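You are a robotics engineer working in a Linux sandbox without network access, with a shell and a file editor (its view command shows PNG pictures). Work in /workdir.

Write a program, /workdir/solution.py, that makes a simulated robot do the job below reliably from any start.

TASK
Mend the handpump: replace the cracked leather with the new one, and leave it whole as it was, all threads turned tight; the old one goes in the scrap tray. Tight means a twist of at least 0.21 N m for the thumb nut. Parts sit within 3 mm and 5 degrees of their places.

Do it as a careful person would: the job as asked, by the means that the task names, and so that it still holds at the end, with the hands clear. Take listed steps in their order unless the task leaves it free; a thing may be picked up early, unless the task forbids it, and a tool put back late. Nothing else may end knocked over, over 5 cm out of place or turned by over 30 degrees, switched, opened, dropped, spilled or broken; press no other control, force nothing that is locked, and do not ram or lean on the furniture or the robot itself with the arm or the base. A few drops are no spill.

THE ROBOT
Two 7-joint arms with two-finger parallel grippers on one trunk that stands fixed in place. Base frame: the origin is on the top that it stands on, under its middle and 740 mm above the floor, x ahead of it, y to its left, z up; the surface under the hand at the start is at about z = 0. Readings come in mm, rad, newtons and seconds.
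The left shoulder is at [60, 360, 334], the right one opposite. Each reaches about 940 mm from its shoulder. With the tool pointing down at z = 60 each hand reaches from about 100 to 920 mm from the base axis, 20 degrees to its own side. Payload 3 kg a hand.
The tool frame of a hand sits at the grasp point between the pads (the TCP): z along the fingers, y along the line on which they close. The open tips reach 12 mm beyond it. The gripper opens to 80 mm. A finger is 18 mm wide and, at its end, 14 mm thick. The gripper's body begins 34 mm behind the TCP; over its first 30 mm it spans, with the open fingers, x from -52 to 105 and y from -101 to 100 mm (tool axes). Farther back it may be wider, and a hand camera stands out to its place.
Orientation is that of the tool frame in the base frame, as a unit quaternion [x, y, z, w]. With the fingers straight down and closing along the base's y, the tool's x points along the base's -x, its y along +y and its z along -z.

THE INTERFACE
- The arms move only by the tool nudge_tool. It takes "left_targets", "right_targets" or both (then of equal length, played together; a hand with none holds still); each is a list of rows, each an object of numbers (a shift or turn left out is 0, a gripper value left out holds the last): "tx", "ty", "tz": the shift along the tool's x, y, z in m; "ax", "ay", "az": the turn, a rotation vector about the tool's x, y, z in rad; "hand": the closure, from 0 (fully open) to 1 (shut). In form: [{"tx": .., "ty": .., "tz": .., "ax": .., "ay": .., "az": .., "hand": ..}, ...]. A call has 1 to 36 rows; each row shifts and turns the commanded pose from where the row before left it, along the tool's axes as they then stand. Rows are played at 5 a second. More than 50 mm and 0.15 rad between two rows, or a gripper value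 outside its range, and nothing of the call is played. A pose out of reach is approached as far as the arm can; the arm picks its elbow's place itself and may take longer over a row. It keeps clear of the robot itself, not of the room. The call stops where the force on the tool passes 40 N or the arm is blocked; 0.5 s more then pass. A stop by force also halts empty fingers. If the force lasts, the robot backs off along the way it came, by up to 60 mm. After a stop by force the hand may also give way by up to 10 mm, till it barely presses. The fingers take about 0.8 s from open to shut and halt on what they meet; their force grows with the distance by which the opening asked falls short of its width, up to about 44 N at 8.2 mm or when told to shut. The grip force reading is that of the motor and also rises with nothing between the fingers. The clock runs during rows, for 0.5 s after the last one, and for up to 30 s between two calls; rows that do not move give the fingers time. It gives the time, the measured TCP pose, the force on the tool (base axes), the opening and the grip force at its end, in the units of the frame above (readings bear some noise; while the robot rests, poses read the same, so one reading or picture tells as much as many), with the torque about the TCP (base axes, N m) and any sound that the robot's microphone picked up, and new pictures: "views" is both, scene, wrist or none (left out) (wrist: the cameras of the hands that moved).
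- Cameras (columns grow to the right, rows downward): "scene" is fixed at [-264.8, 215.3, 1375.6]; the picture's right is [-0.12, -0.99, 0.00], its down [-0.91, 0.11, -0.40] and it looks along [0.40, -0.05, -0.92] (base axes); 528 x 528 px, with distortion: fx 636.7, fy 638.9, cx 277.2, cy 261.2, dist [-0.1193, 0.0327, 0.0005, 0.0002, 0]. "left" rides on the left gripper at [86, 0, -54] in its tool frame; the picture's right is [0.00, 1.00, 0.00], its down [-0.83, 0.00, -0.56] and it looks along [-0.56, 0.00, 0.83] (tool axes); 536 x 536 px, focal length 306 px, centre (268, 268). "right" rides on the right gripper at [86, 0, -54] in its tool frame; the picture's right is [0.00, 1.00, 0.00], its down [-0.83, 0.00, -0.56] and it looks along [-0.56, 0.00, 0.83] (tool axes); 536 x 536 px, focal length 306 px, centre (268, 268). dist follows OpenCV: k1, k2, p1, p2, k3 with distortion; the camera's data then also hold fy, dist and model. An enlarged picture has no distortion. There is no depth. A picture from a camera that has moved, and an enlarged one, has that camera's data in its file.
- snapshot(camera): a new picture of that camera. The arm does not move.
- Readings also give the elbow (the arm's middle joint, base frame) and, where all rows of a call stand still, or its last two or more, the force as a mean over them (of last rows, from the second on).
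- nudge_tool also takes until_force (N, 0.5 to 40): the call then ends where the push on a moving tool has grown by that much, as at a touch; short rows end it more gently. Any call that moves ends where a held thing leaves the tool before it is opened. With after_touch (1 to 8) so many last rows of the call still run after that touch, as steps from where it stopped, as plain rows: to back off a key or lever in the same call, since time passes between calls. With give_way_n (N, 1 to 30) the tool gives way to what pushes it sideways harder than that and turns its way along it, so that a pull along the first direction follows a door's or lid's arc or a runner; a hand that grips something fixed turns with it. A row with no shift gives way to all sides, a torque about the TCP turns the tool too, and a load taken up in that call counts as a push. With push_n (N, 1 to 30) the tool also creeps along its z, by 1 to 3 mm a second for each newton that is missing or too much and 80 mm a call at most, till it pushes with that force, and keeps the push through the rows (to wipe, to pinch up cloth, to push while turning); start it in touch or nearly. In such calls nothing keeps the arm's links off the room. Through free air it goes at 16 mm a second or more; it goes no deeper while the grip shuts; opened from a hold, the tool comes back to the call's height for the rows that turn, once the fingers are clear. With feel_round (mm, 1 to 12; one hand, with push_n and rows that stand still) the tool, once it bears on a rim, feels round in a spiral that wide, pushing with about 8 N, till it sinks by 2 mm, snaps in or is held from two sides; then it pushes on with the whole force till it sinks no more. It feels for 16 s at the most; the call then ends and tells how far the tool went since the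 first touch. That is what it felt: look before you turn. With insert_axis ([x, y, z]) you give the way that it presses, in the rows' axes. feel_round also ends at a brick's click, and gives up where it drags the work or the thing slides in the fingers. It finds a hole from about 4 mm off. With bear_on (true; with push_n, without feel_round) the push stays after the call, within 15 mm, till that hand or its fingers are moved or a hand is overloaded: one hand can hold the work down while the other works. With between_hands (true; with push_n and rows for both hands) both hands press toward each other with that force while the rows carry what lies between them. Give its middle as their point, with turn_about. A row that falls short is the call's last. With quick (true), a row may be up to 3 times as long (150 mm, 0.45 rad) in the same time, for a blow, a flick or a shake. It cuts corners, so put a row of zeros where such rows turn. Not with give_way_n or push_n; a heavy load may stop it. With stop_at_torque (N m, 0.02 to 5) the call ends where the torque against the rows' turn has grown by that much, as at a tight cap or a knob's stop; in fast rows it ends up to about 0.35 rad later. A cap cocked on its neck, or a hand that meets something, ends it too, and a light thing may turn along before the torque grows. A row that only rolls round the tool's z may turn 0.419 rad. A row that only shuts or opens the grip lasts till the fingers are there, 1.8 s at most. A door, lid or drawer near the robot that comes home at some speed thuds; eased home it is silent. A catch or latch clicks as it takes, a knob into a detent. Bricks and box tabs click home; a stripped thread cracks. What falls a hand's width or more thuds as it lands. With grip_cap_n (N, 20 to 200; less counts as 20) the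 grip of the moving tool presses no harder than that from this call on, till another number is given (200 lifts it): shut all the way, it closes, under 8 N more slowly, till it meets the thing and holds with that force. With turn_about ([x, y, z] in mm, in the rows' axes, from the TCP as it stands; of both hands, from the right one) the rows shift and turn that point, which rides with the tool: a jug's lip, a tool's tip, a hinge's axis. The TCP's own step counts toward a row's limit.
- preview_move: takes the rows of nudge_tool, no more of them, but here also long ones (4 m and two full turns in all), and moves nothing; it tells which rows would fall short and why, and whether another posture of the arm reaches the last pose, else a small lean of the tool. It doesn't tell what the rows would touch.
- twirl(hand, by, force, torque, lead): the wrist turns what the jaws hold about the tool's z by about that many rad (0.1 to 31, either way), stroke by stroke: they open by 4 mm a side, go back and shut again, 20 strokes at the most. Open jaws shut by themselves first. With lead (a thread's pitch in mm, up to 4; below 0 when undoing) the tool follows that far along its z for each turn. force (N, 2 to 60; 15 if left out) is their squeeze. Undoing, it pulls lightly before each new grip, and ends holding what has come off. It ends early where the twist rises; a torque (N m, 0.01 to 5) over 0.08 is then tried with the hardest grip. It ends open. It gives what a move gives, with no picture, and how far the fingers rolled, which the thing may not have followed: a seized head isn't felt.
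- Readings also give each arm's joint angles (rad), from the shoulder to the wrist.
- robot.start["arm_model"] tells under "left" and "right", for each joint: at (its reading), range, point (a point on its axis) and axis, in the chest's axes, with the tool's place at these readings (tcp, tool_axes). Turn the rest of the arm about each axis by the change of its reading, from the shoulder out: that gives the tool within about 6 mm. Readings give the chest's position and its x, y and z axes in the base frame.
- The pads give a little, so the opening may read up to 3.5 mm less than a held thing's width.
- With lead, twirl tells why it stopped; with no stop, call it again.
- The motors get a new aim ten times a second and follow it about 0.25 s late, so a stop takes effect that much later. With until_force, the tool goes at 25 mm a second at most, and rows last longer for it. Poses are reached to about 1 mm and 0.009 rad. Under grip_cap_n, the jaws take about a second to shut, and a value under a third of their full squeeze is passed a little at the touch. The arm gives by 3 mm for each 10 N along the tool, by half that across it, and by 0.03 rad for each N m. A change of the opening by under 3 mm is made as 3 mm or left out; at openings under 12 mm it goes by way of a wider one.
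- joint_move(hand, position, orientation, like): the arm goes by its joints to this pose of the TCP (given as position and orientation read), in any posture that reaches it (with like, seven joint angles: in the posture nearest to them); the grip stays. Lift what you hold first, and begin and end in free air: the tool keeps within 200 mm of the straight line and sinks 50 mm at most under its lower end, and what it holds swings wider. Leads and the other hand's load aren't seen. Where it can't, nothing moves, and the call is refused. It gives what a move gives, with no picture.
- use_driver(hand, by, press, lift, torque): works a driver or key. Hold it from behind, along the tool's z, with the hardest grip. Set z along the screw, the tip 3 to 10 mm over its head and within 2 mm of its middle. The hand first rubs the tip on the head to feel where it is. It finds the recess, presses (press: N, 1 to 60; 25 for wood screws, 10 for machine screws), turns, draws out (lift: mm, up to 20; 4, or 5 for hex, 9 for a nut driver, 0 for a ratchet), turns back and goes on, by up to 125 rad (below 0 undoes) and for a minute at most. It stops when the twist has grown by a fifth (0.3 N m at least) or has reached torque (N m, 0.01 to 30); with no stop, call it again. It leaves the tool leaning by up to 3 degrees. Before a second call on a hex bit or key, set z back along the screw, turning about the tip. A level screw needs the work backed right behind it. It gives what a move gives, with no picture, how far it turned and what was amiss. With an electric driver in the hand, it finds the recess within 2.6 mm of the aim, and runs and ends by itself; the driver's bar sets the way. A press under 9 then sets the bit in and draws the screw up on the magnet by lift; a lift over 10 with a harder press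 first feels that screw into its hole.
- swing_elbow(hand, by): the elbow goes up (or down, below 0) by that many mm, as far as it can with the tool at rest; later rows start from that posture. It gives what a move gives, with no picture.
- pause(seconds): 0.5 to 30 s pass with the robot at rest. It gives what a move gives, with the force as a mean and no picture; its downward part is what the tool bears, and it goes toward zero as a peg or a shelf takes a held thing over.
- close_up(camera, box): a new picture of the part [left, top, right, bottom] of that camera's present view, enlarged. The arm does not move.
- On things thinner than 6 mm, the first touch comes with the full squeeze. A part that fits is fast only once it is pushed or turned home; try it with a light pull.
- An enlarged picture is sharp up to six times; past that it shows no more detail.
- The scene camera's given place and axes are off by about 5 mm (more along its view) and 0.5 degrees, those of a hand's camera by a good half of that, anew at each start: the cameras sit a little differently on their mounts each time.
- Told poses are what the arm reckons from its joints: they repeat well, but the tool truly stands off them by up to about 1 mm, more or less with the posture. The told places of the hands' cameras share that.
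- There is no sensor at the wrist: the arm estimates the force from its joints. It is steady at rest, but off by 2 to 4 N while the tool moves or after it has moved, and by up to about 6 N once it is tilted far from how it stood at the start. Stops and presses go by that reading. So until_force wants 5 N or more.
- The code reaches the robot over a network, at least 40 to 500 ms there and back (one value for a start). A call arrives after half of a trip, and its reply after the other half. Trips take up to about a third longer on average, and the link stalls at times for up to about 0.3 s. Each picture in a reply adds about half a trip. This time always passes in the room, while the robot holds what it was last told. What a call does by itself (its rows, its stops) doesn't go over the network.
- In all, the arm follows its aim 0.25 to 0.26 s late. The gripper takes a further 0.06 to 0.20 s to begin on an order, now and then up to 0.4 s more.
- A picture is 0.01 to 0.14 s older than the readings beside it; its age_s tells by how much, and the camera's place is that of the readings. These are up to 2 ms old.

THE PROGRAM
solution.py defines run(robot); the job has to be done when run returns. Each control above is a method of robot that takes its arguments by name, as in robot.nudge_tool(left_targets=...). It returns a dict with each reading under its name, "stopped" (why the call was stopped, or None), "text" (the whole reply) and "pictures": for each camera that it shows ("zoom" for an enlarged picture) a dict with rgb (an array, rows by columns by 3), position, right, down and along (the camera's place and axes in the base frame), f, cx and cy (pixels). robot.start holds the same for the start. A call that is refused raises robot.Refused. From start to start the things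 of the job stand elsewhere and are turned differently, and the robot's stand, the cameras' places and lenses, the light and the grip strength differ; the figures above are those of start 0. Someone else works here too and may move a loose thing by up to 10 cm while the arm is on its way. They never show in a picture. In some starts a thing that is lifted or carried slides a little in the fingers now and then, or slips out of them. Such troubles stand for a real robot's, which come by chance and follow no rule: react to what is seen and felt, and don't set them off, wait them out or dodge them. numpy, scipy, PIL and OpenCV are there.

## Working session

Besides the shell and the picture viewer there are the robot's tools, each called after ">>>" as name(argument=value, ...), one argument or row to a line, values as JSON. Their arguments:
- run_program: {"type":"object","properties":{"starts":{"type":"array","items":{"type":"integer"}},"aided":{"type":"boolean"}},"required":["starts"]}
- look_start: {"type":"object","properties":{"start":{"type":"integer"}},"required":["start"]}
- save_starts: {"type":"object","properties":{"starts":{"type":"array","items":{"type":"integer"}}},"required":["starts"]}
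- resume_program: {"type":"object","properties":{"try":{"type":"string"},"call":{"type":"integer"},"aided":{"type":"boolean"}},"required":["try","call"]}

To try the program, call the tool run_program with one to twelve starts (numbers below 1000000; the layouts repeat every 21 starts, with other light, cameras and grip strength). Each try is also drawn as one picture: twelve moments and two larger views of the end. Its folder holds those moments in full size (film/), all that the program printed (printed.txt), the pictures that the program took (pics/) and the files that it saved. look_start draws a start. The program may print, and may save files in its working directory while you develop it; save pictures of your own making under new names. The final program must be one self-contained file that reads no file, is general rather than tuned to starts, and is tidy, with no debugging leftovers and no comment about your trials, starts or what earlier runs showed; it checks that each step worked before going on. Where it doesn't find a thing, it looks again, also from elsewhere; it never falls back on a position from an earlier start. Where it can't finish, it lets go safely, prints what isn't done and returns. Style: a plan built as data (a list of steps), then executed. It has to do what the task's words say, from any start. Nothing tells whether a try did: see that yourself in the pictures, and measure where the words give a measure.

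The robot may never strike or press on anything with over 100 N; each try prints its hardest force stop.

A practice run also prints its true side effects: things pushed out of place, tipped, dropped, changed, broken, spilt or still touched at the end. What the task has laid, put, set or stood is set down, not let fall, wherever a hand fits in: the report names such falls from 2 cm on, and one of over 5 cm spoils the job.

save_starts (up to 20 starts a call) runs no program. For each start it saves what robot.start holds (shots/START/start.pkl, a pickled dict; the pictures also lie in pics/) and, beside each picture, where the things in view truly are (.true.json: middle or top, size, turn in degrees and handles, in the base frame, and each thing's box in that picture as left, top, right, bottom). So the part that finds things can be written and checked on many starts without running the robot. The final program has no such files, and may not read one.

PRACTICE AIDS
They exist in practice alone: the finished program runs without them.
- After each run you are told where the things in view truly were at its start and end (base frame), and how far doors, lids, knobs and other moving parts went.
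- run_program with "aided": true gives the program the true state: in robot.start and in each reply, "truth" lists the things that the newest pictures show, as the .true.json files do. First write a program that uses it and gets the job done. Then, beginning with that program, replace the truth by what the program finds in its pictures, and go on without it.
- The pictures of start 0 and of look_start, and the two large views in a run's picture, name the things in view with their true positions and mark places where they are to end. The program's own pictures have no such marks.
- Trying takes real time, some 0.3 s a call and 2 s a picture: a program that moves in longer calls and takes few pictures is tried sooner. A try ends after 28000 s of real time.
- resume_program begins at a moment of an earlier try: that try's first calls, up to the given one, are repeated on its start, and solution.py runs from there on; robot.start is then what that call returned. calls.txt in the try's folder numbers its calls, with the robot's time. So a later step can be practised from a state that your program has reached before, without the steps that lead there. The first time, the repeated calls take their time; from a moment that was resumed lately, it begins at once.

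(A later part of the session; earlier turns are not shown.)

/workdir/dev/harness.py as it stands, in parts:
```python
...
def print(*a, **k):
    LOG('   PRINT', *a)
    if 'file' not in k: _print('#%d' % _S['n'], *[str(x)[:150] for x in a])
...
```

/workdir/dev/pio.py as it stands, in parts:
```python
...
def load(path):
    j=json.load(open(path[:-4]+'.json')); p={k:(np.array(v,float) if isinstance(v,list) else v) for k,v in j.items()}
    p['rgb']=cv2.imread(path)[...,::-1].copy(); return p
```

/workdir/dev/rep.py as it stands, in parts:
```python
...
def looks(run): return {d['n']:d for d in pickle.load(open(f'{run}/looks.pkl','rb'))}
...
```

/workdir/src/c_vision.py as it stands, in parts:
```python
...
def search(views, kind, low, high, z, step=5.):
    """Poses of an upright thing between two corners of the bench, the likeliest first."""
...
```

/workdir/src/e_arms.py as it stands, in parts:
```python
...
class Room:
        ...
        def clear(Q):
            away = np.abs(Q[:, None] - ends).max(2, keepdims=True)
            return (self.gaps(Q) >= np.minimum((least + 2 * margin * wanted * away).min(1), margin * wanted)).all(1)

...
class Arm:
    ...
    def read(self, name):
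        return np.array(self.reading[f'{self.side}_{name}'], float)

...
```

```bash
cd /workdir; cp solution.py dev/final_v5.py; python3 - <<'E'
import pickle
L=pickle.load(open('runs/026_start5/looks.pkl','rb'))
for d in (L[2],L[-1]):
    print([t for t in d['truth'] if t['name']=='thumb nut'])
E
tail -30 runs/028_start52/calls.txt | cut -c1-200; cat dev/harness.py
```

```text
[{'name': 'thumb nut', 'centre': [136.0, 42.0, 89.0], 'size': [28.0, 27.0, 21.0], 'yaw': -90.0, 'tilt': 0, 'foot_top_z': [79.0, 100.0]}, {'name': 'thumb nut', 'centre': [136.0, -82.0, 89.0], 'size': [28.0, 27.0, 21.0], 'yaw': -90.0, 'tilt': 0, 'foot_top_z': [79.0, 100.0]}]
[{'name': 'thumb nut', 'centre': [136.0, 42.0, 89.0], 'size': [28.0, 27.0, 21.0], 'yaw': -28.0, 'tilt': 0, 'foot_top_z': [79.0, 100.0]}, {'name': 'thumb nut', 'centre': [136.0, -82.0, 89.0], 'size': [28.0, 27.0, 21.0], 'yaw': -111.0, 'tilt': 0, 'foot_top_z': [79.0, 100.0]}]
572 1504.0 s nudge_tool
573 1505.6 s nudge_tool
574 1507.2 s nudge_tool
575 1511.3 s nudge_tool
576 1512.9 s nudge_tool
577 1514.5 s nudge_tool
578 1516.2 s nudge_tool
579 1517.8 s nudge_tool
580 1519.5 s nudge_tool
581 1521.1 s nudge_tool
582 1525.4 s nudge_tool
583 1527.0 s nudge_tool
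584 1528.6 s nudge_tool
585 1530.3 s nudge_tool
586 1531.9 s nudge_tool
587 1533.5 s nudge_tool
588 1535.0 s nudge_tool
589 1537.8 s nudge_tool
590 1540.4 s joint_move
591 1542.8 s joint_move
592 1544.6 s joint_move
593 1546.3 s joint_move
594 1548.0 s joint_move
595 1549.4 s joint_move
596 1549.8 s snapshot
597 1550.3 s snapshot
598 1551.0 s close_up
599 1551.5 s close_up
600 1552.2 s close_up
601 1552.7 s close_up


# ======================================================================== practice harness (dev only)
import pickle, base64, traceback, time as _time, functools
np.set_printoptions(precision=2, suppress=True, linewidth=220)
_log = open('log.txt', 'w'); _looks = []; _S = dict(n=0, job=None, truth=None)
def LOG(*a):
    print(*a, file=_log, flush=True)
def P(T):
    return '(%.1f %.1f %.1f y%.1f t%.1f)' % (*T[:3, 3], yaw_of(T), tilt_of(T))
def brief(x):
    if isinstance(x, Fit): return '%s share %.2f n %d' % (P(x.pose), x.share, x.found)
    if isinstance(x, End): return 'End%s' % x.grip
    if isinstance(x, Arm): return x.side
    if isinstance(x, np.ndarray): return P(x) if x.shape == (4, 4) else str(x)
    if isinstance(x, (str, float, int, bool)) or x is None: return str(x)
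    if isinstance(x, tuple) and not hasattr(x, '_fields'): return ' '.join(map(brief, x))
    return '.'
class Spy:
    def __init__(s, robot):
        s.r = robot; s.start = robot.start; s.Refused = robot.Refused
    def __getattr__(s, name):
        def call(**k):
            try:
                r = getattr(s.r, name)(**k)
            except s.Refused as e:
                _S['n'] += 1; LOG('#%d REFUSED' % _S['n'], name, e); raise
            _S['n'] += 1; _S['truth'] = r.get('truth')
            side = k.get('hand') or k.get('camera') or ('left' if 'left_targets' in k else 'right' if 'right_targets' in k else None)
            extra = [l[:110] for l in r['text'].split('\n') if l and not l.startswith(('left_', 'right_', 'chest', 'head pan', 'time', 'left joints', 'right joints', 'truth'))]
            line = '#%d %s %s t%s' % (_S['n'], name[:5], side and side[0], r.get('time'))
            if name in ('nudge_tool', 'joint_move'):
                T = pose(r[side + '_position'], Rotation.from_quat(r[side + '_orientation']).as_matrix())
                a = _S['job'].arms[side == 'right']
                line += ' r%d %s' % (len(k.get(side + '_targets', [])), stance_of(T))
                if name == 'nudge_tool':
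                    line += ' e%s lag%.2f' % (T[:3, 3] - a.aim[:3, 3], Rotation.from_matrix(T[:3, :3] @ a.aim[:3, :3].T).as_rotvec(degrees=True)[2])
                line += ' F%s Tz%.2f w%.1f g%.0f' % (np.array(r[side + '_wrist_force']), r[side + '_wrist_torque'][2], r[side + '_gripper_width'], r[side + '_grasp_force'])
            if name in ('snapshot', 'close_up'):
                extra = [e for e in extra if 'sound' in e]
                now = ['%s[%g %g %g] y%g t%g' % (t['name'][:7], *t['centre'], t['yaw'], t.get('tilt') or 0) for t in r.get('truth') or [] if 'centre' in t]
                line += ' ' + ' '.join(x for x in now if x not in _S.setdefault('told', set())); _S['told'].update(now)
            LOG(line, extra or '')
            return r
        return call
def _traced(f):
    @functools.wraps(f)
    def g(self, *a, **k):
        t = _time.process_time()
        try:
            r = f(self, *a, **k)
        except Trouble as e:
            LOG('   !!', f.__name__, brief(a), '->', e); raise
        more = ' abs ' + P(a[0].pose @ r) if f.__name__ in ('see_held',) else ''
        LOG('   >', f.__name__, brief(a), '->', brief(r) + more, '[%.1fs]' % (_time.process_time() - t))
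        return r
    return g
for _n in TRACE:
    if hasattr(Job, _n): setattr(Job, _n, _traced(getattr(Job, _n)))
_fit = fit
def fit(views, kind, guess, *a, **k):
    r = _fit(views, kind, guess, *a, **k)
    import sys
    who = sys._getframe(1).f_code.co_name
    if who in ('see_held', 'see_base', 'calibrate'): LOG('      fit', who, len(views), brief(r), 'moved', (inverse(guess) @ r.pose)[:3, 3])
    return r
_look = Arm.look
def look(self, *a, **k):
    v = _look(self, *a, **k)
    if v:
        j = _S['job']
        _looks.append(dict(n=_S['n'], side=self.side, pose=self.pose, width=self.width, q=self.joints, mount=self.mount, at=dict(j.at), truth=_S['truth']))
        pickle.dump(_looks, open('looks.pkl', 'wb'))
    return v
Arm.look = look
_init = Job.__init__
def init(self, robot):
    _init(self, robot); _S['job'] = self
    if RESUME:
        st = pickle.loads(base64.b64decode(RESUME)); _S['n'] = st['n']
        self.__dict__.update(st['job'])
        for arm, d in zip(self.arms, st['arms']): arm.__dict__.update(d)
Job.__init__ = init
def _marked(i, step):
    @functools.wraps(step)
    def g(job, *a):
        st = dict(n=_S['n'], step=i, job={k: v for k, v in job.__dict__.items() if k not in ('arms', 'busy', 'ends')}, start=job.arms[0].robot.start,
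                  arms=[{k: getattr(x, k) for k in ('aim', 'stance', 'mount', 'shunned')} for x in job.arms])
        st['start'] = {k: v for k, v in st['start'].items() if k in ('arm_model', 'chest position')}
        if not job.busy: pickle.dump(st, open('state_%d_%d.pkl' % (i, _S['n']), 'wb'))
        LOG('=== step', i, a, 'after call', _S['n']); _S['step'] = i
        return step(job, *a)
    return g
PLAN = [p._replace(action=_marked(i, p.action)) for i, p in enumerate(PLAN)]
_print = print
def print(*a, **k):
    LOG('   PRINT', *a)
    if 'file' not in k: _print('#%d' % _S['n'], *[str(x)[:150] for x in a])
def LOG(*a):
    _print(*a, file=_log, flush=True)
_survey = Job.survey
def survey(job, *a):
    if job.lost and 'base' in job.at: _marked(_S.get('step', 0), lambda j: None)(job)
    return _survey(job, *a)
Job.survey = survey
if RESUME:
    _st = pickle.loads(base64.b64decode(RESUME)); PLAN = PLAN[_st['step']:]
if STEPS: PLAN = [p for p in PLAN if p[0] in STEPS] if isinstance(STEPS, list) else PLAN[:STEPS]
_run = run
def run(robot):
    spy = Spy(robot)
    if RESUME:
        spy.start = dict(_st['start'], **robot.start)
        if len(spy.start.get('pictures') or {}) < 2 or 'left' not in spy.start['pictures']:
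            spy.start['pictures'] = {s: robot.snapshot(camera=s)['pictures'][s] for s in SIDES}
            _st['n'] += 2; globals()['RESUME'] = base64.b64encode(pickle.dumps(_st))
    try:
        _run(spy)
    except Exception:
        LOG(traceback.format_exc()); _print(traceback.format_exc()[-500:])
```

View /workdir/runs/028_start52/film.png

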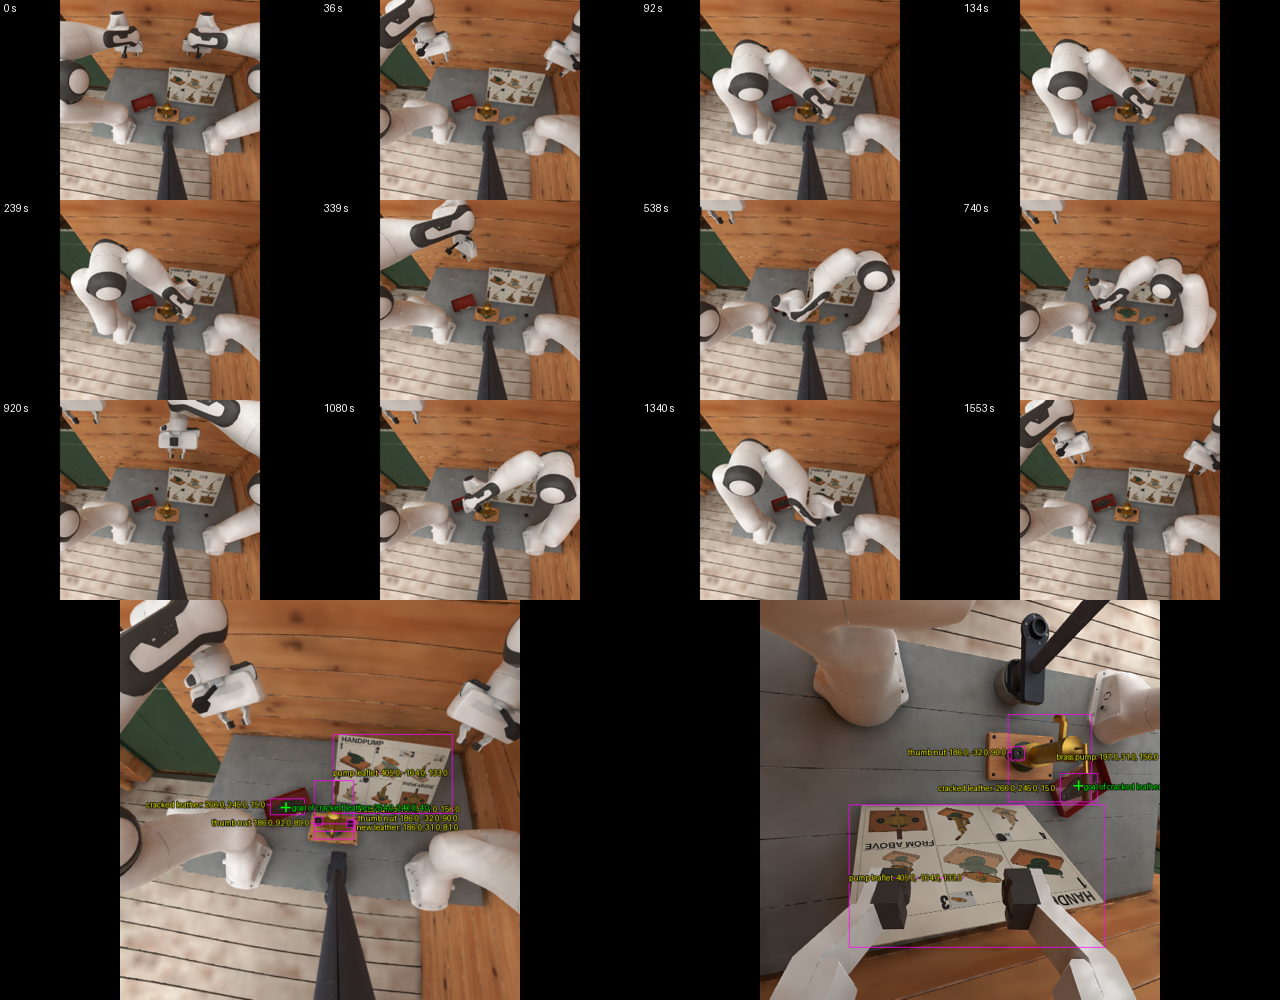

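```bash
cd /workdir; cat > solution.py <<'E'
import numpy as np
from scipy.spatial.transform import Rotation as R
def run(robot):
    s=robot.start
    side='left' if s['left_position'][2]<s['right_position'][2] else 'right'
    def yaw(r): 
        m=R.from_quat(r[side+'_orientation']).as_matrix(); return np.degrees(np.arctan2(m[1,1],m[0,1]))
    ax=R.from_quat(s[side+'_orientation']).as_matrix()[2]
    y0=yaw(s); out=[]
    def step(d,**k):
        v=ax*np.radians(d)
        r=robot.nudge_tool(**{side+'_targets':[dict(ax=v[0],ay=v[1],az=v[2],**k),{},{}]})
        out.append('%.1f:%.2f'%((yaw(r)-y0+180)%360-180,r[side+'_wrist_torque'][2]))
        return r
    print(side,s[side+'_position'],s[side+'_wrist_torque'],s[side+'_gripper_width'])
    step(0)
    for d in [.5]*8+[1]*6+[3]*10: step(d)
    print('undo',' '.join(out)); out.clear()
    for d in [-3]*16: step(d)
    print('tighten',' '.join(out)); out.clear()
    r=robot.snapshot(camera=side)
    print([ (t['centre'],t['yaw']) for t in r.get('truth',[]) if t['name']=='thumb nut'])
E
```

```text
(no output)
```

>>> resume_program(
  try="028_start52",
  call=588,
  aided=true,
)

```text
start 52: the program ran to its end; ended at 1595 s after 42 calls; force stops 0; side effects: none; picture: runs/029_start52/film.png
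truly, at the start (base frame, mm): new leather middle [156.0, -145.0, 11.0], turned 116.0 degrees; brass pump middle [197.0, 30.0, 156.0], turned -90.0 degrees; thumb nut middle [186.0, 92.0, 89.0], turned -90.0 degrees; thumb nut middle [186.0, -32.0, 89.0], turned -90.0 degrees; scrap top [264.0, 240.0, 4.0], turned -62.0 degrees; pump leaflet middle [405.0, -164.0, 133.0], turned -92.0 degrees; scrap tray middle [264.0, 240.0, 16.0], turned -62.0 degrees
truly, at the end (base frame, mm): new leather middle [186.0, 31.0, 81.0], turned -90.0 degrees; brass pump middle [197.0, 31.0, 156.0], turned -90.0 degrees; thumb nut middle [186.0, 92.0, 89.0], turned -108.0 degrees; thumb nut middle [186.0, -32.0, 90.0], turned 16.0 degrees; cracked leather middle [266.0, 245.0, 15.0], turned -63.0 degrees; scrap top [264.0, 240.0, 4.0], turned -62.0 degrees; pump leaflet middle [405.0, -164.0, 133.0], turned -92.0 degrees; scrap tray middle [264.0, 240.0, 16.0], turned -62.0 degrees
left [185.4, -32.6, 96.0] [0.24, -0.04, 0.24] 40.0
undo 0.0:0.24 0.4:0.22 1.0:0.21 1.4:0.22 1.9:0.28 2.4:0.20 3.0:0.14 3.4:0.09 3.9:0.09 4.8:0.09 5.9:0.08 6.8:0.08 7.8:0.07 8.8:0.01 9.8:0.01 12.6:0.12 15.9:0.05 18.6:-0.02 21.8:0.06 24.8:0.12 27.9:0.20 30.9:0.28 33.6:0.14 36.9:0.10 40.0:0.22
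tighten 36.8:0.12 33.9:0.16 30.8:0.11 28.1:0.12 24.8:0.17 21.9:0.19 18.8:0.29 16.0:0.20 12.9:0.12 9.8:0.09 6.8:0.08 4.0:0.07 0.9:0.27 -2.3:0.35 -5.1:0.18 -8.1:0.16
[([186.0, 92.0, 89.0], -108.0), ([186.0, -32.0, 90.0], 16.0)]
```

```bash
cd /workdir; cat > solution.py <<'E'
import numpy as np
from scipy.spatial.transform import Rotation as R
def run(robot):
    s=robot.start
    side='left' if s['left_position'][2]<s['right_position'][2] else 'right'
    def yaw(r): 
        m=R.from_quat(r[side+'_orientation']).as_matrix(); return np.degrees(np.arctan2(m[1,1],m[0,1]))
    ax=R.from_quat(s[side+'_orientation']).as_matrix()[2]
    y0=yaw(s); out=[]
    def step(d,look=False,**k):
        v=ax*np.radians(d)
        r=robot.nudge_tool(**{side+'_targets':[dict(ax=v[0],ay=v[1],az=v[2],**k),{},{}]},views='wrist' if look else 'none')
        t=[t for t in r.get('truth') or [] if t['name']=='thumb nut' and t['centre'][1]<0] if look else []
        out.append('%.1f:%.2f%s'%((yaw(r)-y0+180)%360-180,r[side+'_wrist_torque'][2],'[%g %g]'%(t[0]['centre'][2],t[0]['yaw']) if t else ''))
        return r
    print(side,s[side+'_position'],s[side+'_wrist_torque'],s[side+'_gripper_width'],s[side+'_grasp_force'])
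    step(0,True)
    for d in [-3]*8: step(d,True)
    print('tighten',' '.join(out)); out.clear()
    for d in [3]*20: step(d,True)
    print('undo',' '.join(out)); out.clear()
    for d in [-3]*20: step(d,True)
    print('tighten',' '.join(out)); out.clear()
E
```

```text
(no output)
```

>>> resume_program(
  try="028_start52",
  call=587,
  aided=true,
)

```text
start 52: the program ran to its end; ended at 1613 s after 49 calls; force stops 0; side effects: rp nut1 is still touched; picture: runs/030_start52/film.png
truly, at the start (base frame, mm): new leather middle [156.0, -145.0, 11.0], turned 116.0 degrees; brass pump middle [197.0, 30.0, 156.0], turned -90.0 degrees; thumb nut middle [186.0, 92.0, 89.0], turned -90.0 degrees; thumb nut middle [186.0, -32.0, 89.0], turned -90.0 degrees; scrap top [264.0, 240.0, 4.0], turned -62.0 degrees; pump leaflet middle [405.0, -164.0, 133.0], turned -92.0 degrees; scrap tray middle [264.0, 240.0, 16.0], turned -62.0 degrees
truly, at the end (base frame, mm): new leather middle [186.0, 31.0, 81.0], turned -90.0 degrees; brass pump middle [197.0, 31.0, 156.0], turned -90.0 degrees; thumb nut middle [186.0, 92.0, 89.0], turned -108.0 degrees; thumb nut middle [186.0, -32.0, 90.0], turned -9.0 degrees; cracked leather middle [266.0, 245.0, 15.0], turned -63.0 degrees; scrap top [264.0, 240.0, 4.0], turned -62.0 degrees; pump leaflet middle [405.0, -164.0, 133.0], turned -92.0 degrees; scrap tray middle [264.0, 240.0, 16.0], turned -62.0 degrees
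left [185.4, -32.6, 97.1] [0.26, -0.03, 0.25] 27.0 41.4
tighten 0.0:0.25[90 16] -3.4:0.21[90 12] -6.2:0.21[90 9] -9.1:0.22[90 7] -12.4:0.29[90 3] -15.2:0.23[90 0] -18.1:0.22[90 -3] -21.1:0.21[90 -6] -24.0:0.23[90 -8]
undo -21.1:0.21[90 -6] -18.1:0.12[90 -3] -15.2:0.20[90 0] -12.4:0.08[90 3] -9.3:0.01[90 6] -6.5:0.08[90 9] -3.5:-0.03[90 12] -0.1:-0.02[90 15] 2.8:-0.05[90 18] 5.8:0.06[90 21] 8.9:0.14[90 24] 11.8:0.16[90 27] 14.9:0.17[90 30] 17.7:0.34[90 33] 20.7:0.12[90 36] 23.6:0.23[90 39] 26.8:0.16[90 42] 29.9:0.14[90 45] 32.8:0.18[90 48] 35.5:0.14[90 51]
tighten 32.8:0.14[90 48] 30.0:0.08[90 45] 27.1:0.04[90 42] 23.9:0.06[90 39] 20.7:0.18[90 36] 18.0:0.23[90 33] 15.0:0.28[90 30] 11.9:0.30[90 27] 8.8:0.15[90 24] 5.9:0.28[90 21] 2.9:0.27[90 18] -0.2:0.26[90 15] -3.2:0.14[90 12] -6.0:0.20[90 9] -8.8:0.18[90 6] -12.0:0.22[90 3] -15.2:0.30[90 0] -18.3:0.14[90 -3] -21.2:0.19[90 -6] -24.0:0.22[90 -9]
```

```bash
cd /workdir; cat > dev/t42.py <<'E'
import re,sys,glob
import numpy as np
for run in sorted(glob.glob('/workdir/runs/%s_*'%sys.argv[1])):
    txt=open(run+'/log.txt').read()
    for part in txt.split('=== step ')[1:]:
        if not part.startswith(('11','13')): continue
        L=[l for l in part.split('\n') if re.match(r'#\d+ nudge',l)]
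        seq=[]
        for l in L:
            r=int(re.search(r' r(\d+) ',l).group(1)); tz=float(re.search(r'Tz(\S+)',l).group(1)); w=float(re.search(r' w(\S+) g',l).group(1))
            seq.append((r,tz,w))
        i0=[i for i in range(len(seq)-5) if all(s[2]>35 and s[0]<=6 for s in seq[i:i+6])]
        if not i0: continue
        i0=i0[-1]; idle=np.array([s[1] for s in seq[i0:i0+6]])
        rest=seq[i0+6:-1]; out=[]
        while len(rest)>1:
            st=[s[1] for s in rest[1:7] if s[2]<35]; rest=rest[7:]
            out.append(' '.join('%3.0f'%(100*(a-b)) for a,b in zip(st,idle)))
        print(run[-7:],part[:2],'|'.join(out[-5:]),' n',len(out))
E
python3 dev/t42.py 026
```

```text
_start0 11   4 -11  -5   9   8   9| -3 -31 -24  -9  14   9|  0 -31  -8   6   4   3| -5 -12 -20 -13   2   7| -9  35  32  11  36  n 6
_start0 13  -7   6 -14  16  -3   6|-17  -2   0   5   2  13|-13  -7   3  -5   5  15| -1   4   8  80  32  -8|-29  28  17  56  n 6
_start1 11  -4  12  12  17 -10 -18| 16  41   8  16   7   0| -9  17   0  -8   2  -5|  1  15  17  18  17  19| 35  n 5
_start1 13 -16   4  21  19   1   3|-22   3  17  22  -1   1|-16   0  15  16   2  -5|-19  16  29  20   3   1|-18   3  38  35  n 5
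start14 11 -10 -24 -11  11  -4  -6|  5 -30   3   7  -9  -7|-10 -20  -9   5 -16  -8|  3 -17  11  71  13 -10| 64  n 6
start14 13  -8  -6 -11  -6  14  12|-23 -10   2   7   4   5|  5  -6   3   9  12   1|  0  -8  -7  -3   1   8| -5 -11  13  60  45  n 5
start15 11 -14 -28 -13 -17   2   8|-10  -4   6 -22 -22  15| -5  -4 -13   3  -7  -7|-11 -25 -17  -1   5  16| 15   4  41  65  n 10
start15 13  -6   5   0  -3  -1  15| 11  -3   0   4  -4   8|  8  -7   3   8  -6  12|  2  -5  -3  54  -8  37|  n 6
start16 11 -13   9   7  11  -3   8|-12   0  13  15   1  -1| -9   4  18  27   5  21| -4  23   6  16  11   8|-13  14  16  44  n 9
start16 13   1   6 -16  -4   3  14|  4   3 -32  -5   1  11| -1  -8 -25  12   9  -1| 13   3  33  38  29  10|  5  39  n 6
start17 11  12  -5  -2  -9  -2 -11| 20 -10   7   0  -4   2|  9   6  -9 -13  -1  -7| -3  -1  -2   3   9   1| 59  11  25  44  n 5
start17 13   8  -6   1  13  12  -1| -1 -28  10   4   9   8| 13 -15   6  16  16  10| 24  -4   2  34  16  49|  n 8
start19 11 -18 -16   4   7   8  -1|-16 -24 -11  -2   2   5| -8 -18  -4 -12  -6   3| -2 -24  27  30   9  38| 32  -6   7  41  n 6
start19 13  -6  -7  -2 -17  -1 -15| 20   3   2   0   1 -13|  4  -1   5   8 -15 -12| -9   9 -20   6  -5  -7| 11  68  46  n 6
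start20 11   3   1  17 -12  -9 -41|  5  -5  10 -19 -10  -7| 20   0  13   0  -3 -23|  0  -1  -7 -10  -8   3| 52  53  n 5
start20 13 -11 -24  -1  -3  15   6|  2 -11  -9  -8   4   5| -6 -30  -7   7  23  20| -9   3  49  24  12  56|  n 6
_start3 11   4   6  -2  12   0   0|  1 -18 -21  11 -12  10|  4 -11 -10   5  -4  -2| -8 -10 -17  14 -15  -3| 61  22 -13  55  n 5
_start3 13  10   8  21 -10 -22  12| 26   8   6 -13 -17  -1| 21 -19   2 -14  -5  17| 13   9  -6  30  -8  52| 16  25 -12  43  n 6
_start5 11   9   2   2  -8  15  -4| -4 -12  13  -4  -2   9| -6   9   1 -14  -3  -8|  8  11   0   0 -13  -8|  6  40  47  n 5
_start5 13  16  26   2  -5  -5   1|  6  18  -2 -12 -17 -11|  7  22  10  10  16  15| 10  29  19   6  41  41|  n 8
_start6 11 -10 -18   4  -2  15 -21| -4 -22 -13  -4  -3 -15| -2 -16  -4 -23  -6 -12| 19 -15  37  30  -4  15| 42  n 6
_start6 13  -2   8  17 -10  -6  -7|  8 -11  12  -3   3  -7| 15   4  -1 -10   5 -11| -2   8  22  -6  54  42|  n 8
_start9 11  -7  -4   2  -3 -17   5| -9   5 -10  -6  -4   8| -7  -6 -15  -7  -6   6|  2   9 -19  -6  -6   2| 59  30  -5  50  n 5
_start9 13   9   4  -1  -3   4  21| 19   4   4   4  -3  -8|  9  -5  18  14 -10  -2|  3  -9   8  83  21  28| -8  38  n 6
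```

```bash
cd /workdir; sed -e "s/out.append(' '.join('%3.0f'%(100\*(a-b)) for a,b in zip(st,idle)))/out.append(' '.join('%.1f'%w for w in ws))/" -e "s/st=\[s\[1\] for s in rest\[1:7\] if s\[2\]<35\]; /ws=[s[2] for s in rest[0:7] if s[2]<35]; /" -e 's/out\[-5:\]/out[-3:]/' dev/t42.py > dev/t43.py; python3 dev/t43.py 026
```

```text
_start0 11 27.0 27.0 27.0 27.0 27.0 27.0 27.0|27.0 27.0 27.0 27.0 27.0 27.0 26.7|26.4 26.1 26.1 27.0 27.0 26.1  n 6
_start0 13 26.4 26.4 26.4 26.4 26.4 26.4 26.4|27.0 27.0 27.0 27.0 26.1 27.0 26.7|27.0 26.1 26.7 27.0 26.1  n 6
_start1 11 26.9 26.9 26.9 26.9 26.9 26.9 26.9|27.3 27.3 27.3 27.3 27.3 27.3 27.3|26.5 26.9  n 5
_start1 13 26.1 26.1 26.1 26.1 26.1 26.1 26.1|26.1 26.1 26.1 26.1 26.1 26.1 26.1|26.5 26.5 26.5 26.5 26.5  n 5
start14 11 26.6 26.6 26.6 26.3 26.3 26.3 26.3|26.9 26.3 26.3 26.3 26.6 27.2 26.3|26.9 26.3  n 6
start14 13 26.3 26.3 26.3 26.3 26.3 26.3 26.3|26.6 26.6 26.6 26.6 26.6 26.6 26.6|27.2 27.2 27.2 26.6 26.6 27.2  n 5
start15 11 26.5 26.5 26.5 26.5 26.2 26.2 26.2|26.7 26.7 26.7 26.7 26.7 26.2 26.2|26.7 26.2 26.2 26.2 26.2  n 10
start15 13 26.2 26.2 26.2 26.2 26.2 26.2 26.2|27.0 27.0 27.0 26.7 26.5 27.0 26.2|  n 6
start16 11 26.6 26.6 26.6 26.6 26.6 26.4 26.4|26.8 26.8 26.8 26.8 26.8 26.8 26.8|27.1 27.1 27.1 27.1 27.1  n 9
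start16 13 26.1 26.1 26.1 26.1 26.1 26.1 26.1|27.1 27.1 26.2 26.2 26.2 27.1 26.6|26.8 26.6 26.6  n 6
start17 11 27.3 27.3 27.3 27.3 27.3 27.3 27.3|27.1 27.1 27.1 27.1 27.1 27.1 27.1|26.5 26.7 27.3 26.2 26.2  n 5
start17 13 26.2 26.2 26.2 26.2 26.2 26.2 26.2|27.3 27.3 27.3 27.3 27.1 26.5 26.2|  n 8
start19 11 26.3 26.3 26.3 26.3 26.3 26.3 26.3|27.0 26.3 26.3 26.3 27.4 26.6 26.3|26.3 27.0 27.0 26.3 27.0  n 6
start19 13 27.4 27.4 27.4 27.4 27.4 27.4 27.4|27.4 27.4 27.4 27.4 27.4 27.4 27.4|27.4 27.0 26.3 27.4  n 6
start20 11 27.2 27.2 27.2 27.2 27.2 27.2 27.2|26.8 26.8 26.8 26.8 26.8 26.8 26.8|26.6 26.8 27.2  n 5
start20 13 26.2 26.2 26.2 26.2 26.2 26.2 26.2|27.2 27.2 27.1 26.2 26.9 27.0 26.3|  n 6
_start3 11 26.2 26.2 26.2 26.2 26.2 26.2 26.2|27.2 27.2 27.2 27.2 27.2 27.2 27.2|26.2 26.2 26.9 26.5 26.5  n 5
_start3 13 26.2 26.2 26.2 26.2 26.2 26.2 26.2|27.2 27.2 27.2 26.2 26.9 26.9 26.2|27.2 26.2 26.9 26.9 26.5  n 6
_start5 11 26.6 26.6 26.6 26.6 26.6 26.6 26.2|26.9 26.9 26.9 26.9 26.9 26.9 26.2|26.9 26.2 26.2 26.2  n 5
_start5 13 26.2 26.2 26.2 26.2 26.2 26.2 26.2|27.2 27.2 27.2 26.9 26.2 26.2 26.9|  n 8
_start6 11 27.1 27.1 27.1 27.1 27.1 27.1 27.1|26.8 27.1 26.4 26.2 26.6 27.1 26.4|26.8 26.2  n 6
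_start6 13 26.2 26.2 26.2 26.2 26.2 26.2 26.2|27.1 27.1 27.1 27.1 26.4 26.2 27.1|  n 8
_start9 11 27.0 27.0 27.0 27.0 27.0 27.0 27.0|27.0 27.0 27.0 27.0 27.0 27.0 27.0|26.2 26.2 27.0 26.5 26.2  n 5
_start9 13 26.8 26.8 26.5 26.5 26.5 26.5 26.5|27.0 27.0 27.0 26.2 26.0 27.0 26.8|27.0 26.2 26.8  n 6
```

```bash
cd /workdir; cat > solution.py <<'E'
import numpy as np
from scipy.spatial.transform import Rotation as R
def run(robot):
    s=robot.start
    side='left' if s['left_position'][2]<s['right_position'][2] else 'right'
    ax=R.from_quat(s[side+'_orientation']).as_matrix()[2]
    out=[]
    def rows(d,n=1):
        v=ax*np.radians(d)/n
        return [dict(ax=v[0],ay=v[1],az=v[2])]*n
    def go(rw,look=True):
        r=robot.nudge_tool(**{side+'_targets':rw},views='wrist' if look else 'none')
        t=[t for t in r.get('truth') or [] if t['name']=='thumb nut' and t['centre'][1]<0] if look else []
        if look: out.append('%.2f/%.1f%s'%(r[side+'_wrist_torque'][2],r[side+'_gripper_width'],'[%g %g]'%(t[0]['centre'][2],t[0]['yaw']) if t else ''))
        if 'sound' in r['text'] or 'crack' in r['text'].replace('cracked leather',''): print([l for l in r['text'].split('\n') if 'sound' in l])
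    go([{'hand':.5}]+rows(36,5),False)
    for k in range(9):
        go([{'hand':1},{}],False)
        for i in range(6): go(rows(-10,2)+[{},{}])
        print(' '.join(out)); out.clear()
        if k<8: go([{'hand':.5}]+rows(60,8),False)
    go([{'hand':.5},{}],False); go([{'hand':1},{}],False)
    for i in range(20): go(rows(3)+[{},{}])
    print('undo',' '.join(out))
E
for r in runs/026_*; do grep -o ' w2[67]\.[0-9] g[0-9]*' $r/log.txt | cut -d g -f2 | sort -n | awk '{a[NR]=$1} END{printf "%s ", a[int(NR/2)]}'; done
```

```text
44 36 36 40 48 37 35 39 46 43 45 45 
```

>>> resume_program(
  try="028_start52",
  call=587,
  aided=true,
)

```text
start 52: the program ran to its end; ended at 1707 s after 94 calls; force stops 0; side effects: rp nut1 is still touched; picture: runs/031_start52/film.png
truly, at the start (base frame, mm): new leather middle [156.0, -145.0, 11.0], turned 116.0 degrees; brass pump middle [197.0, 30.0, 156.0], turned -90.0 degrees; thumb nut middle [186.0, 92.0, 89.0], turned -90.0 degrees; thumb nut middle [186.0, -32.0, 89.0], turned -90.0 degrees; scrap top [264.0, 240.0, 4.0], turned -62.0 degrees; pump leaflet middle [405.0, -164.0, 133.0], turned -92.0 degrees; scrap tray middle [264.0, 240.0, 16.0], turned -62.0 degrees
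truly, at the end (base frame, mm): new leather middle [186.0, 31.0, 81.0], turned -90.0 degrees; brass pump middle [197.0, 31.0, 156.0], turned -91.0 degrees; thumb nut middle [186.0, 92.0, 90.0], turned -107.0 degrees; thumb nut middle [186.0, -32.0, 89.0], turned -124.0 degrees; cracked leather middle [266.0, 245.0, 15.0], turned -63.0 degrees; scrap top [264.0, 240.0, 4.0], turned -62.0 degrees; pump leaflet middle [405.0, -164.0, 133.0], turned -92.0 degrees; scrap tray middle [264.0, 240.0, 16.0], turned -62.0 degrees
0.15/27.0[90 6] 0.11/27.0[90 -4] 0.09/27.0[90 -14] 0.11/27.0[90 -24] 0.15/27.0[90 -35] 0.14/27.0[90 -44]
0.03/27.0[90 -54] -0.10/27.0[90 -64] 0.11/27.0[89 -74] 0.11/27.0[89 -84] 0.07/27.0[89 -94] 0.29/27.0[89 -103]
0.91/26.2[89 -111] 0.40/27.2[90 -111] 0.44/27.2[89 -111] 0.08/26.2[90 -112] 0.62/26.3[89 -116] 0.68/26.2[89 -126]
0.07/27.0[90 -126] 0.21/26.2[89 -126] 0.66/26.7[89 -126] 0.56/27.2[90 -126] 0.25/26.7[89 -126] 0.80/26.2[89 -127]
0.17/27.0[90 -127] 0.29/26.2[89 -127] 0.75/26.6[90 -127] 0.43/27.2[90 -127] 0.32/26.7[89 -127] 0.56/26.2[89 -127]
0.45/27.2[90 -127] 0.23/26.2[89 -127] 0.69/26.5[89 -128] 0.42/27.2[90 -128] 0.31/26.9[89 -128] 0.49/26.2[89 -129]
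0.50/27.2[90 -129] 0.09/26.3[89 -129] 0.68/26.5[89 -129] 0.60/27.2[90 -129] 0.32/27.0[89 -129] 0.40/26.2[89 -129]
0.53/27.2[90 -129] 0.26/26.5[90 -129] 0.73/26.3[89 -130] 0.59/27.2[89 -130] 0.34/27.0[90 -130] 0.21/26.2[89 -130]
0.47/27.2[90 -130] 0.03/26.5[90 -130] 0.68/26.3[90 -130] 0.58/27.2[89 -130] 0.23/27.0[90 -131] 0.48/26.2[89 -131]
undo -0.40/26.3[90 -130] -0.39/26.6[89 -130] -0.34/26.7[89 -129] -0.24/27.0[90 -129] -0.11/27.2[89 -128] -0.01/27.2[90 -128] -0.03/27.2[89 -128] 0.07/27.2[89 -128] -0.05/27.0[90 -127] 0.02/26.7[89 -127] 0.04/26.5[90 -127] 0.10/26.2[89 -127] -0.23/26.2[89 -127] -0.34/26.2[89 -126] -0.52/26.5[89 -126] -0.27/26.7[89 -125] -0.09/26.9[90 -125] -0.09/27.2[90 -124] -0.14/27.2[90 -124] -0.16/27.2[89 -124]
```

```bash
cd /workdir; sed -e "s/out.append(' '.join('%3.0f'%(100\*(a-b)) for a,b in zip(st,idle)))/out.append('%s%2.0f'%('S' if len(ws)>1 and np.diff(ws).max()>.15 else '-',100*(max(st)-idle.mean())))/" -e "s/; rest=rest\[7:\]/; ws=[s[2] for s in rest[0:7] if s[2]<35]; rest=rest[7:]/" -e 's/out\[-5:\]/out/' dev/t42.py > dev/t43.py; python3 dev/t43.py 026
```

```text
_start0 11 -10|- 7|- 6|- 4|- 6|S53  n 6
_start0 13 - 6|-10|- 8|-10|S74|S50  n 6
_start1 11 -16|-28|-10|-34|S34  n 5
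_start1 13 - 8|- 6|- 6|-17|-24  n 5
start14 11 - 4|- 3|- 8|--3|S52|-62  n 6
start14 13 - 6|- 7|-12|- 7|S55  n 5
start15 11 -10|--4|-12|- 1|S18|--2|-12|- 7|- 3|-70  n 10Traceback (most recent call last):
  File "/workdir/dev/t43.py", line 18, in <module>
    out.append('%s%2.0f'%('S' if len(ws)>1 and np.diff(ws).max()>.15 else '-',100*(max(st)-idle.mean())))
                                                                                   ~~~^^^^
ValueError: max() iterable argument is empty
```

```bash
cd /workdir; sed -i "s/max(st)-idle.mean())))/max(st or [0])-idle.mean()))+(str(ws) if len(ws)>1 and np.diff(ws).max()>.15 and len(rest)>14 else ''))/" dev/t43.py; python3 dev/t43.py 026 | tail -18;  python3 dev/t43.py 023 2>&1 | tail -24
```

```text
start15 11 -10|--4|-12|- 1|S18[27.0, 27.0, 27.0, 27.0, 27.3, 27.0, 27.0]|--2|-12|- 7|- 3|-70  n 10
start15 13 - 8|-10|- 8|-11|S53|--5  n 6
start16 11 -24|-16|-26|-11|- 8|-12|-18|-22|-36  n 9
start16 13 - 7|- 8|- 5|-11|S47|-41  n 6
start17 11 - 9|-18|- 9|- 9|S56  n 5
start17 13 -18|-15|-21|-10|-11|-13|-52|--19  n 8
start19 11 - 2|- 9|-11|- 9|S44|S37  n 6
start19 13 -10|- 3|-17|-10|- 9|S68  n 6
start20 11 - 6|- 6|-18|-16|S51  n 5
start20 13 -12|- 8|-12|-16|S48|- 0  n 6
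_start3 11 -10|- 5|- 3|- 7|S58  n 5
_start3 13 - 9|-21|-13|-11|S46|S50  n 6
_start5 11 -15|-15|- 6|- 9|-49  n 5
_start5 13 -16|-28|-23|-16|- 6|-19|S44|-26  n 8
_start6 11 --6|-14|--4|--2|S33|-31  n 6
_start6 13 - 6|-10|-11|-15|-10|- 8|S55|--5  n 8
_start9 11 - 4|- 7|- 5|- 5|S53  n 5
_start9 13 -16|-26|- 7|-22|S82|S38  n 6
```

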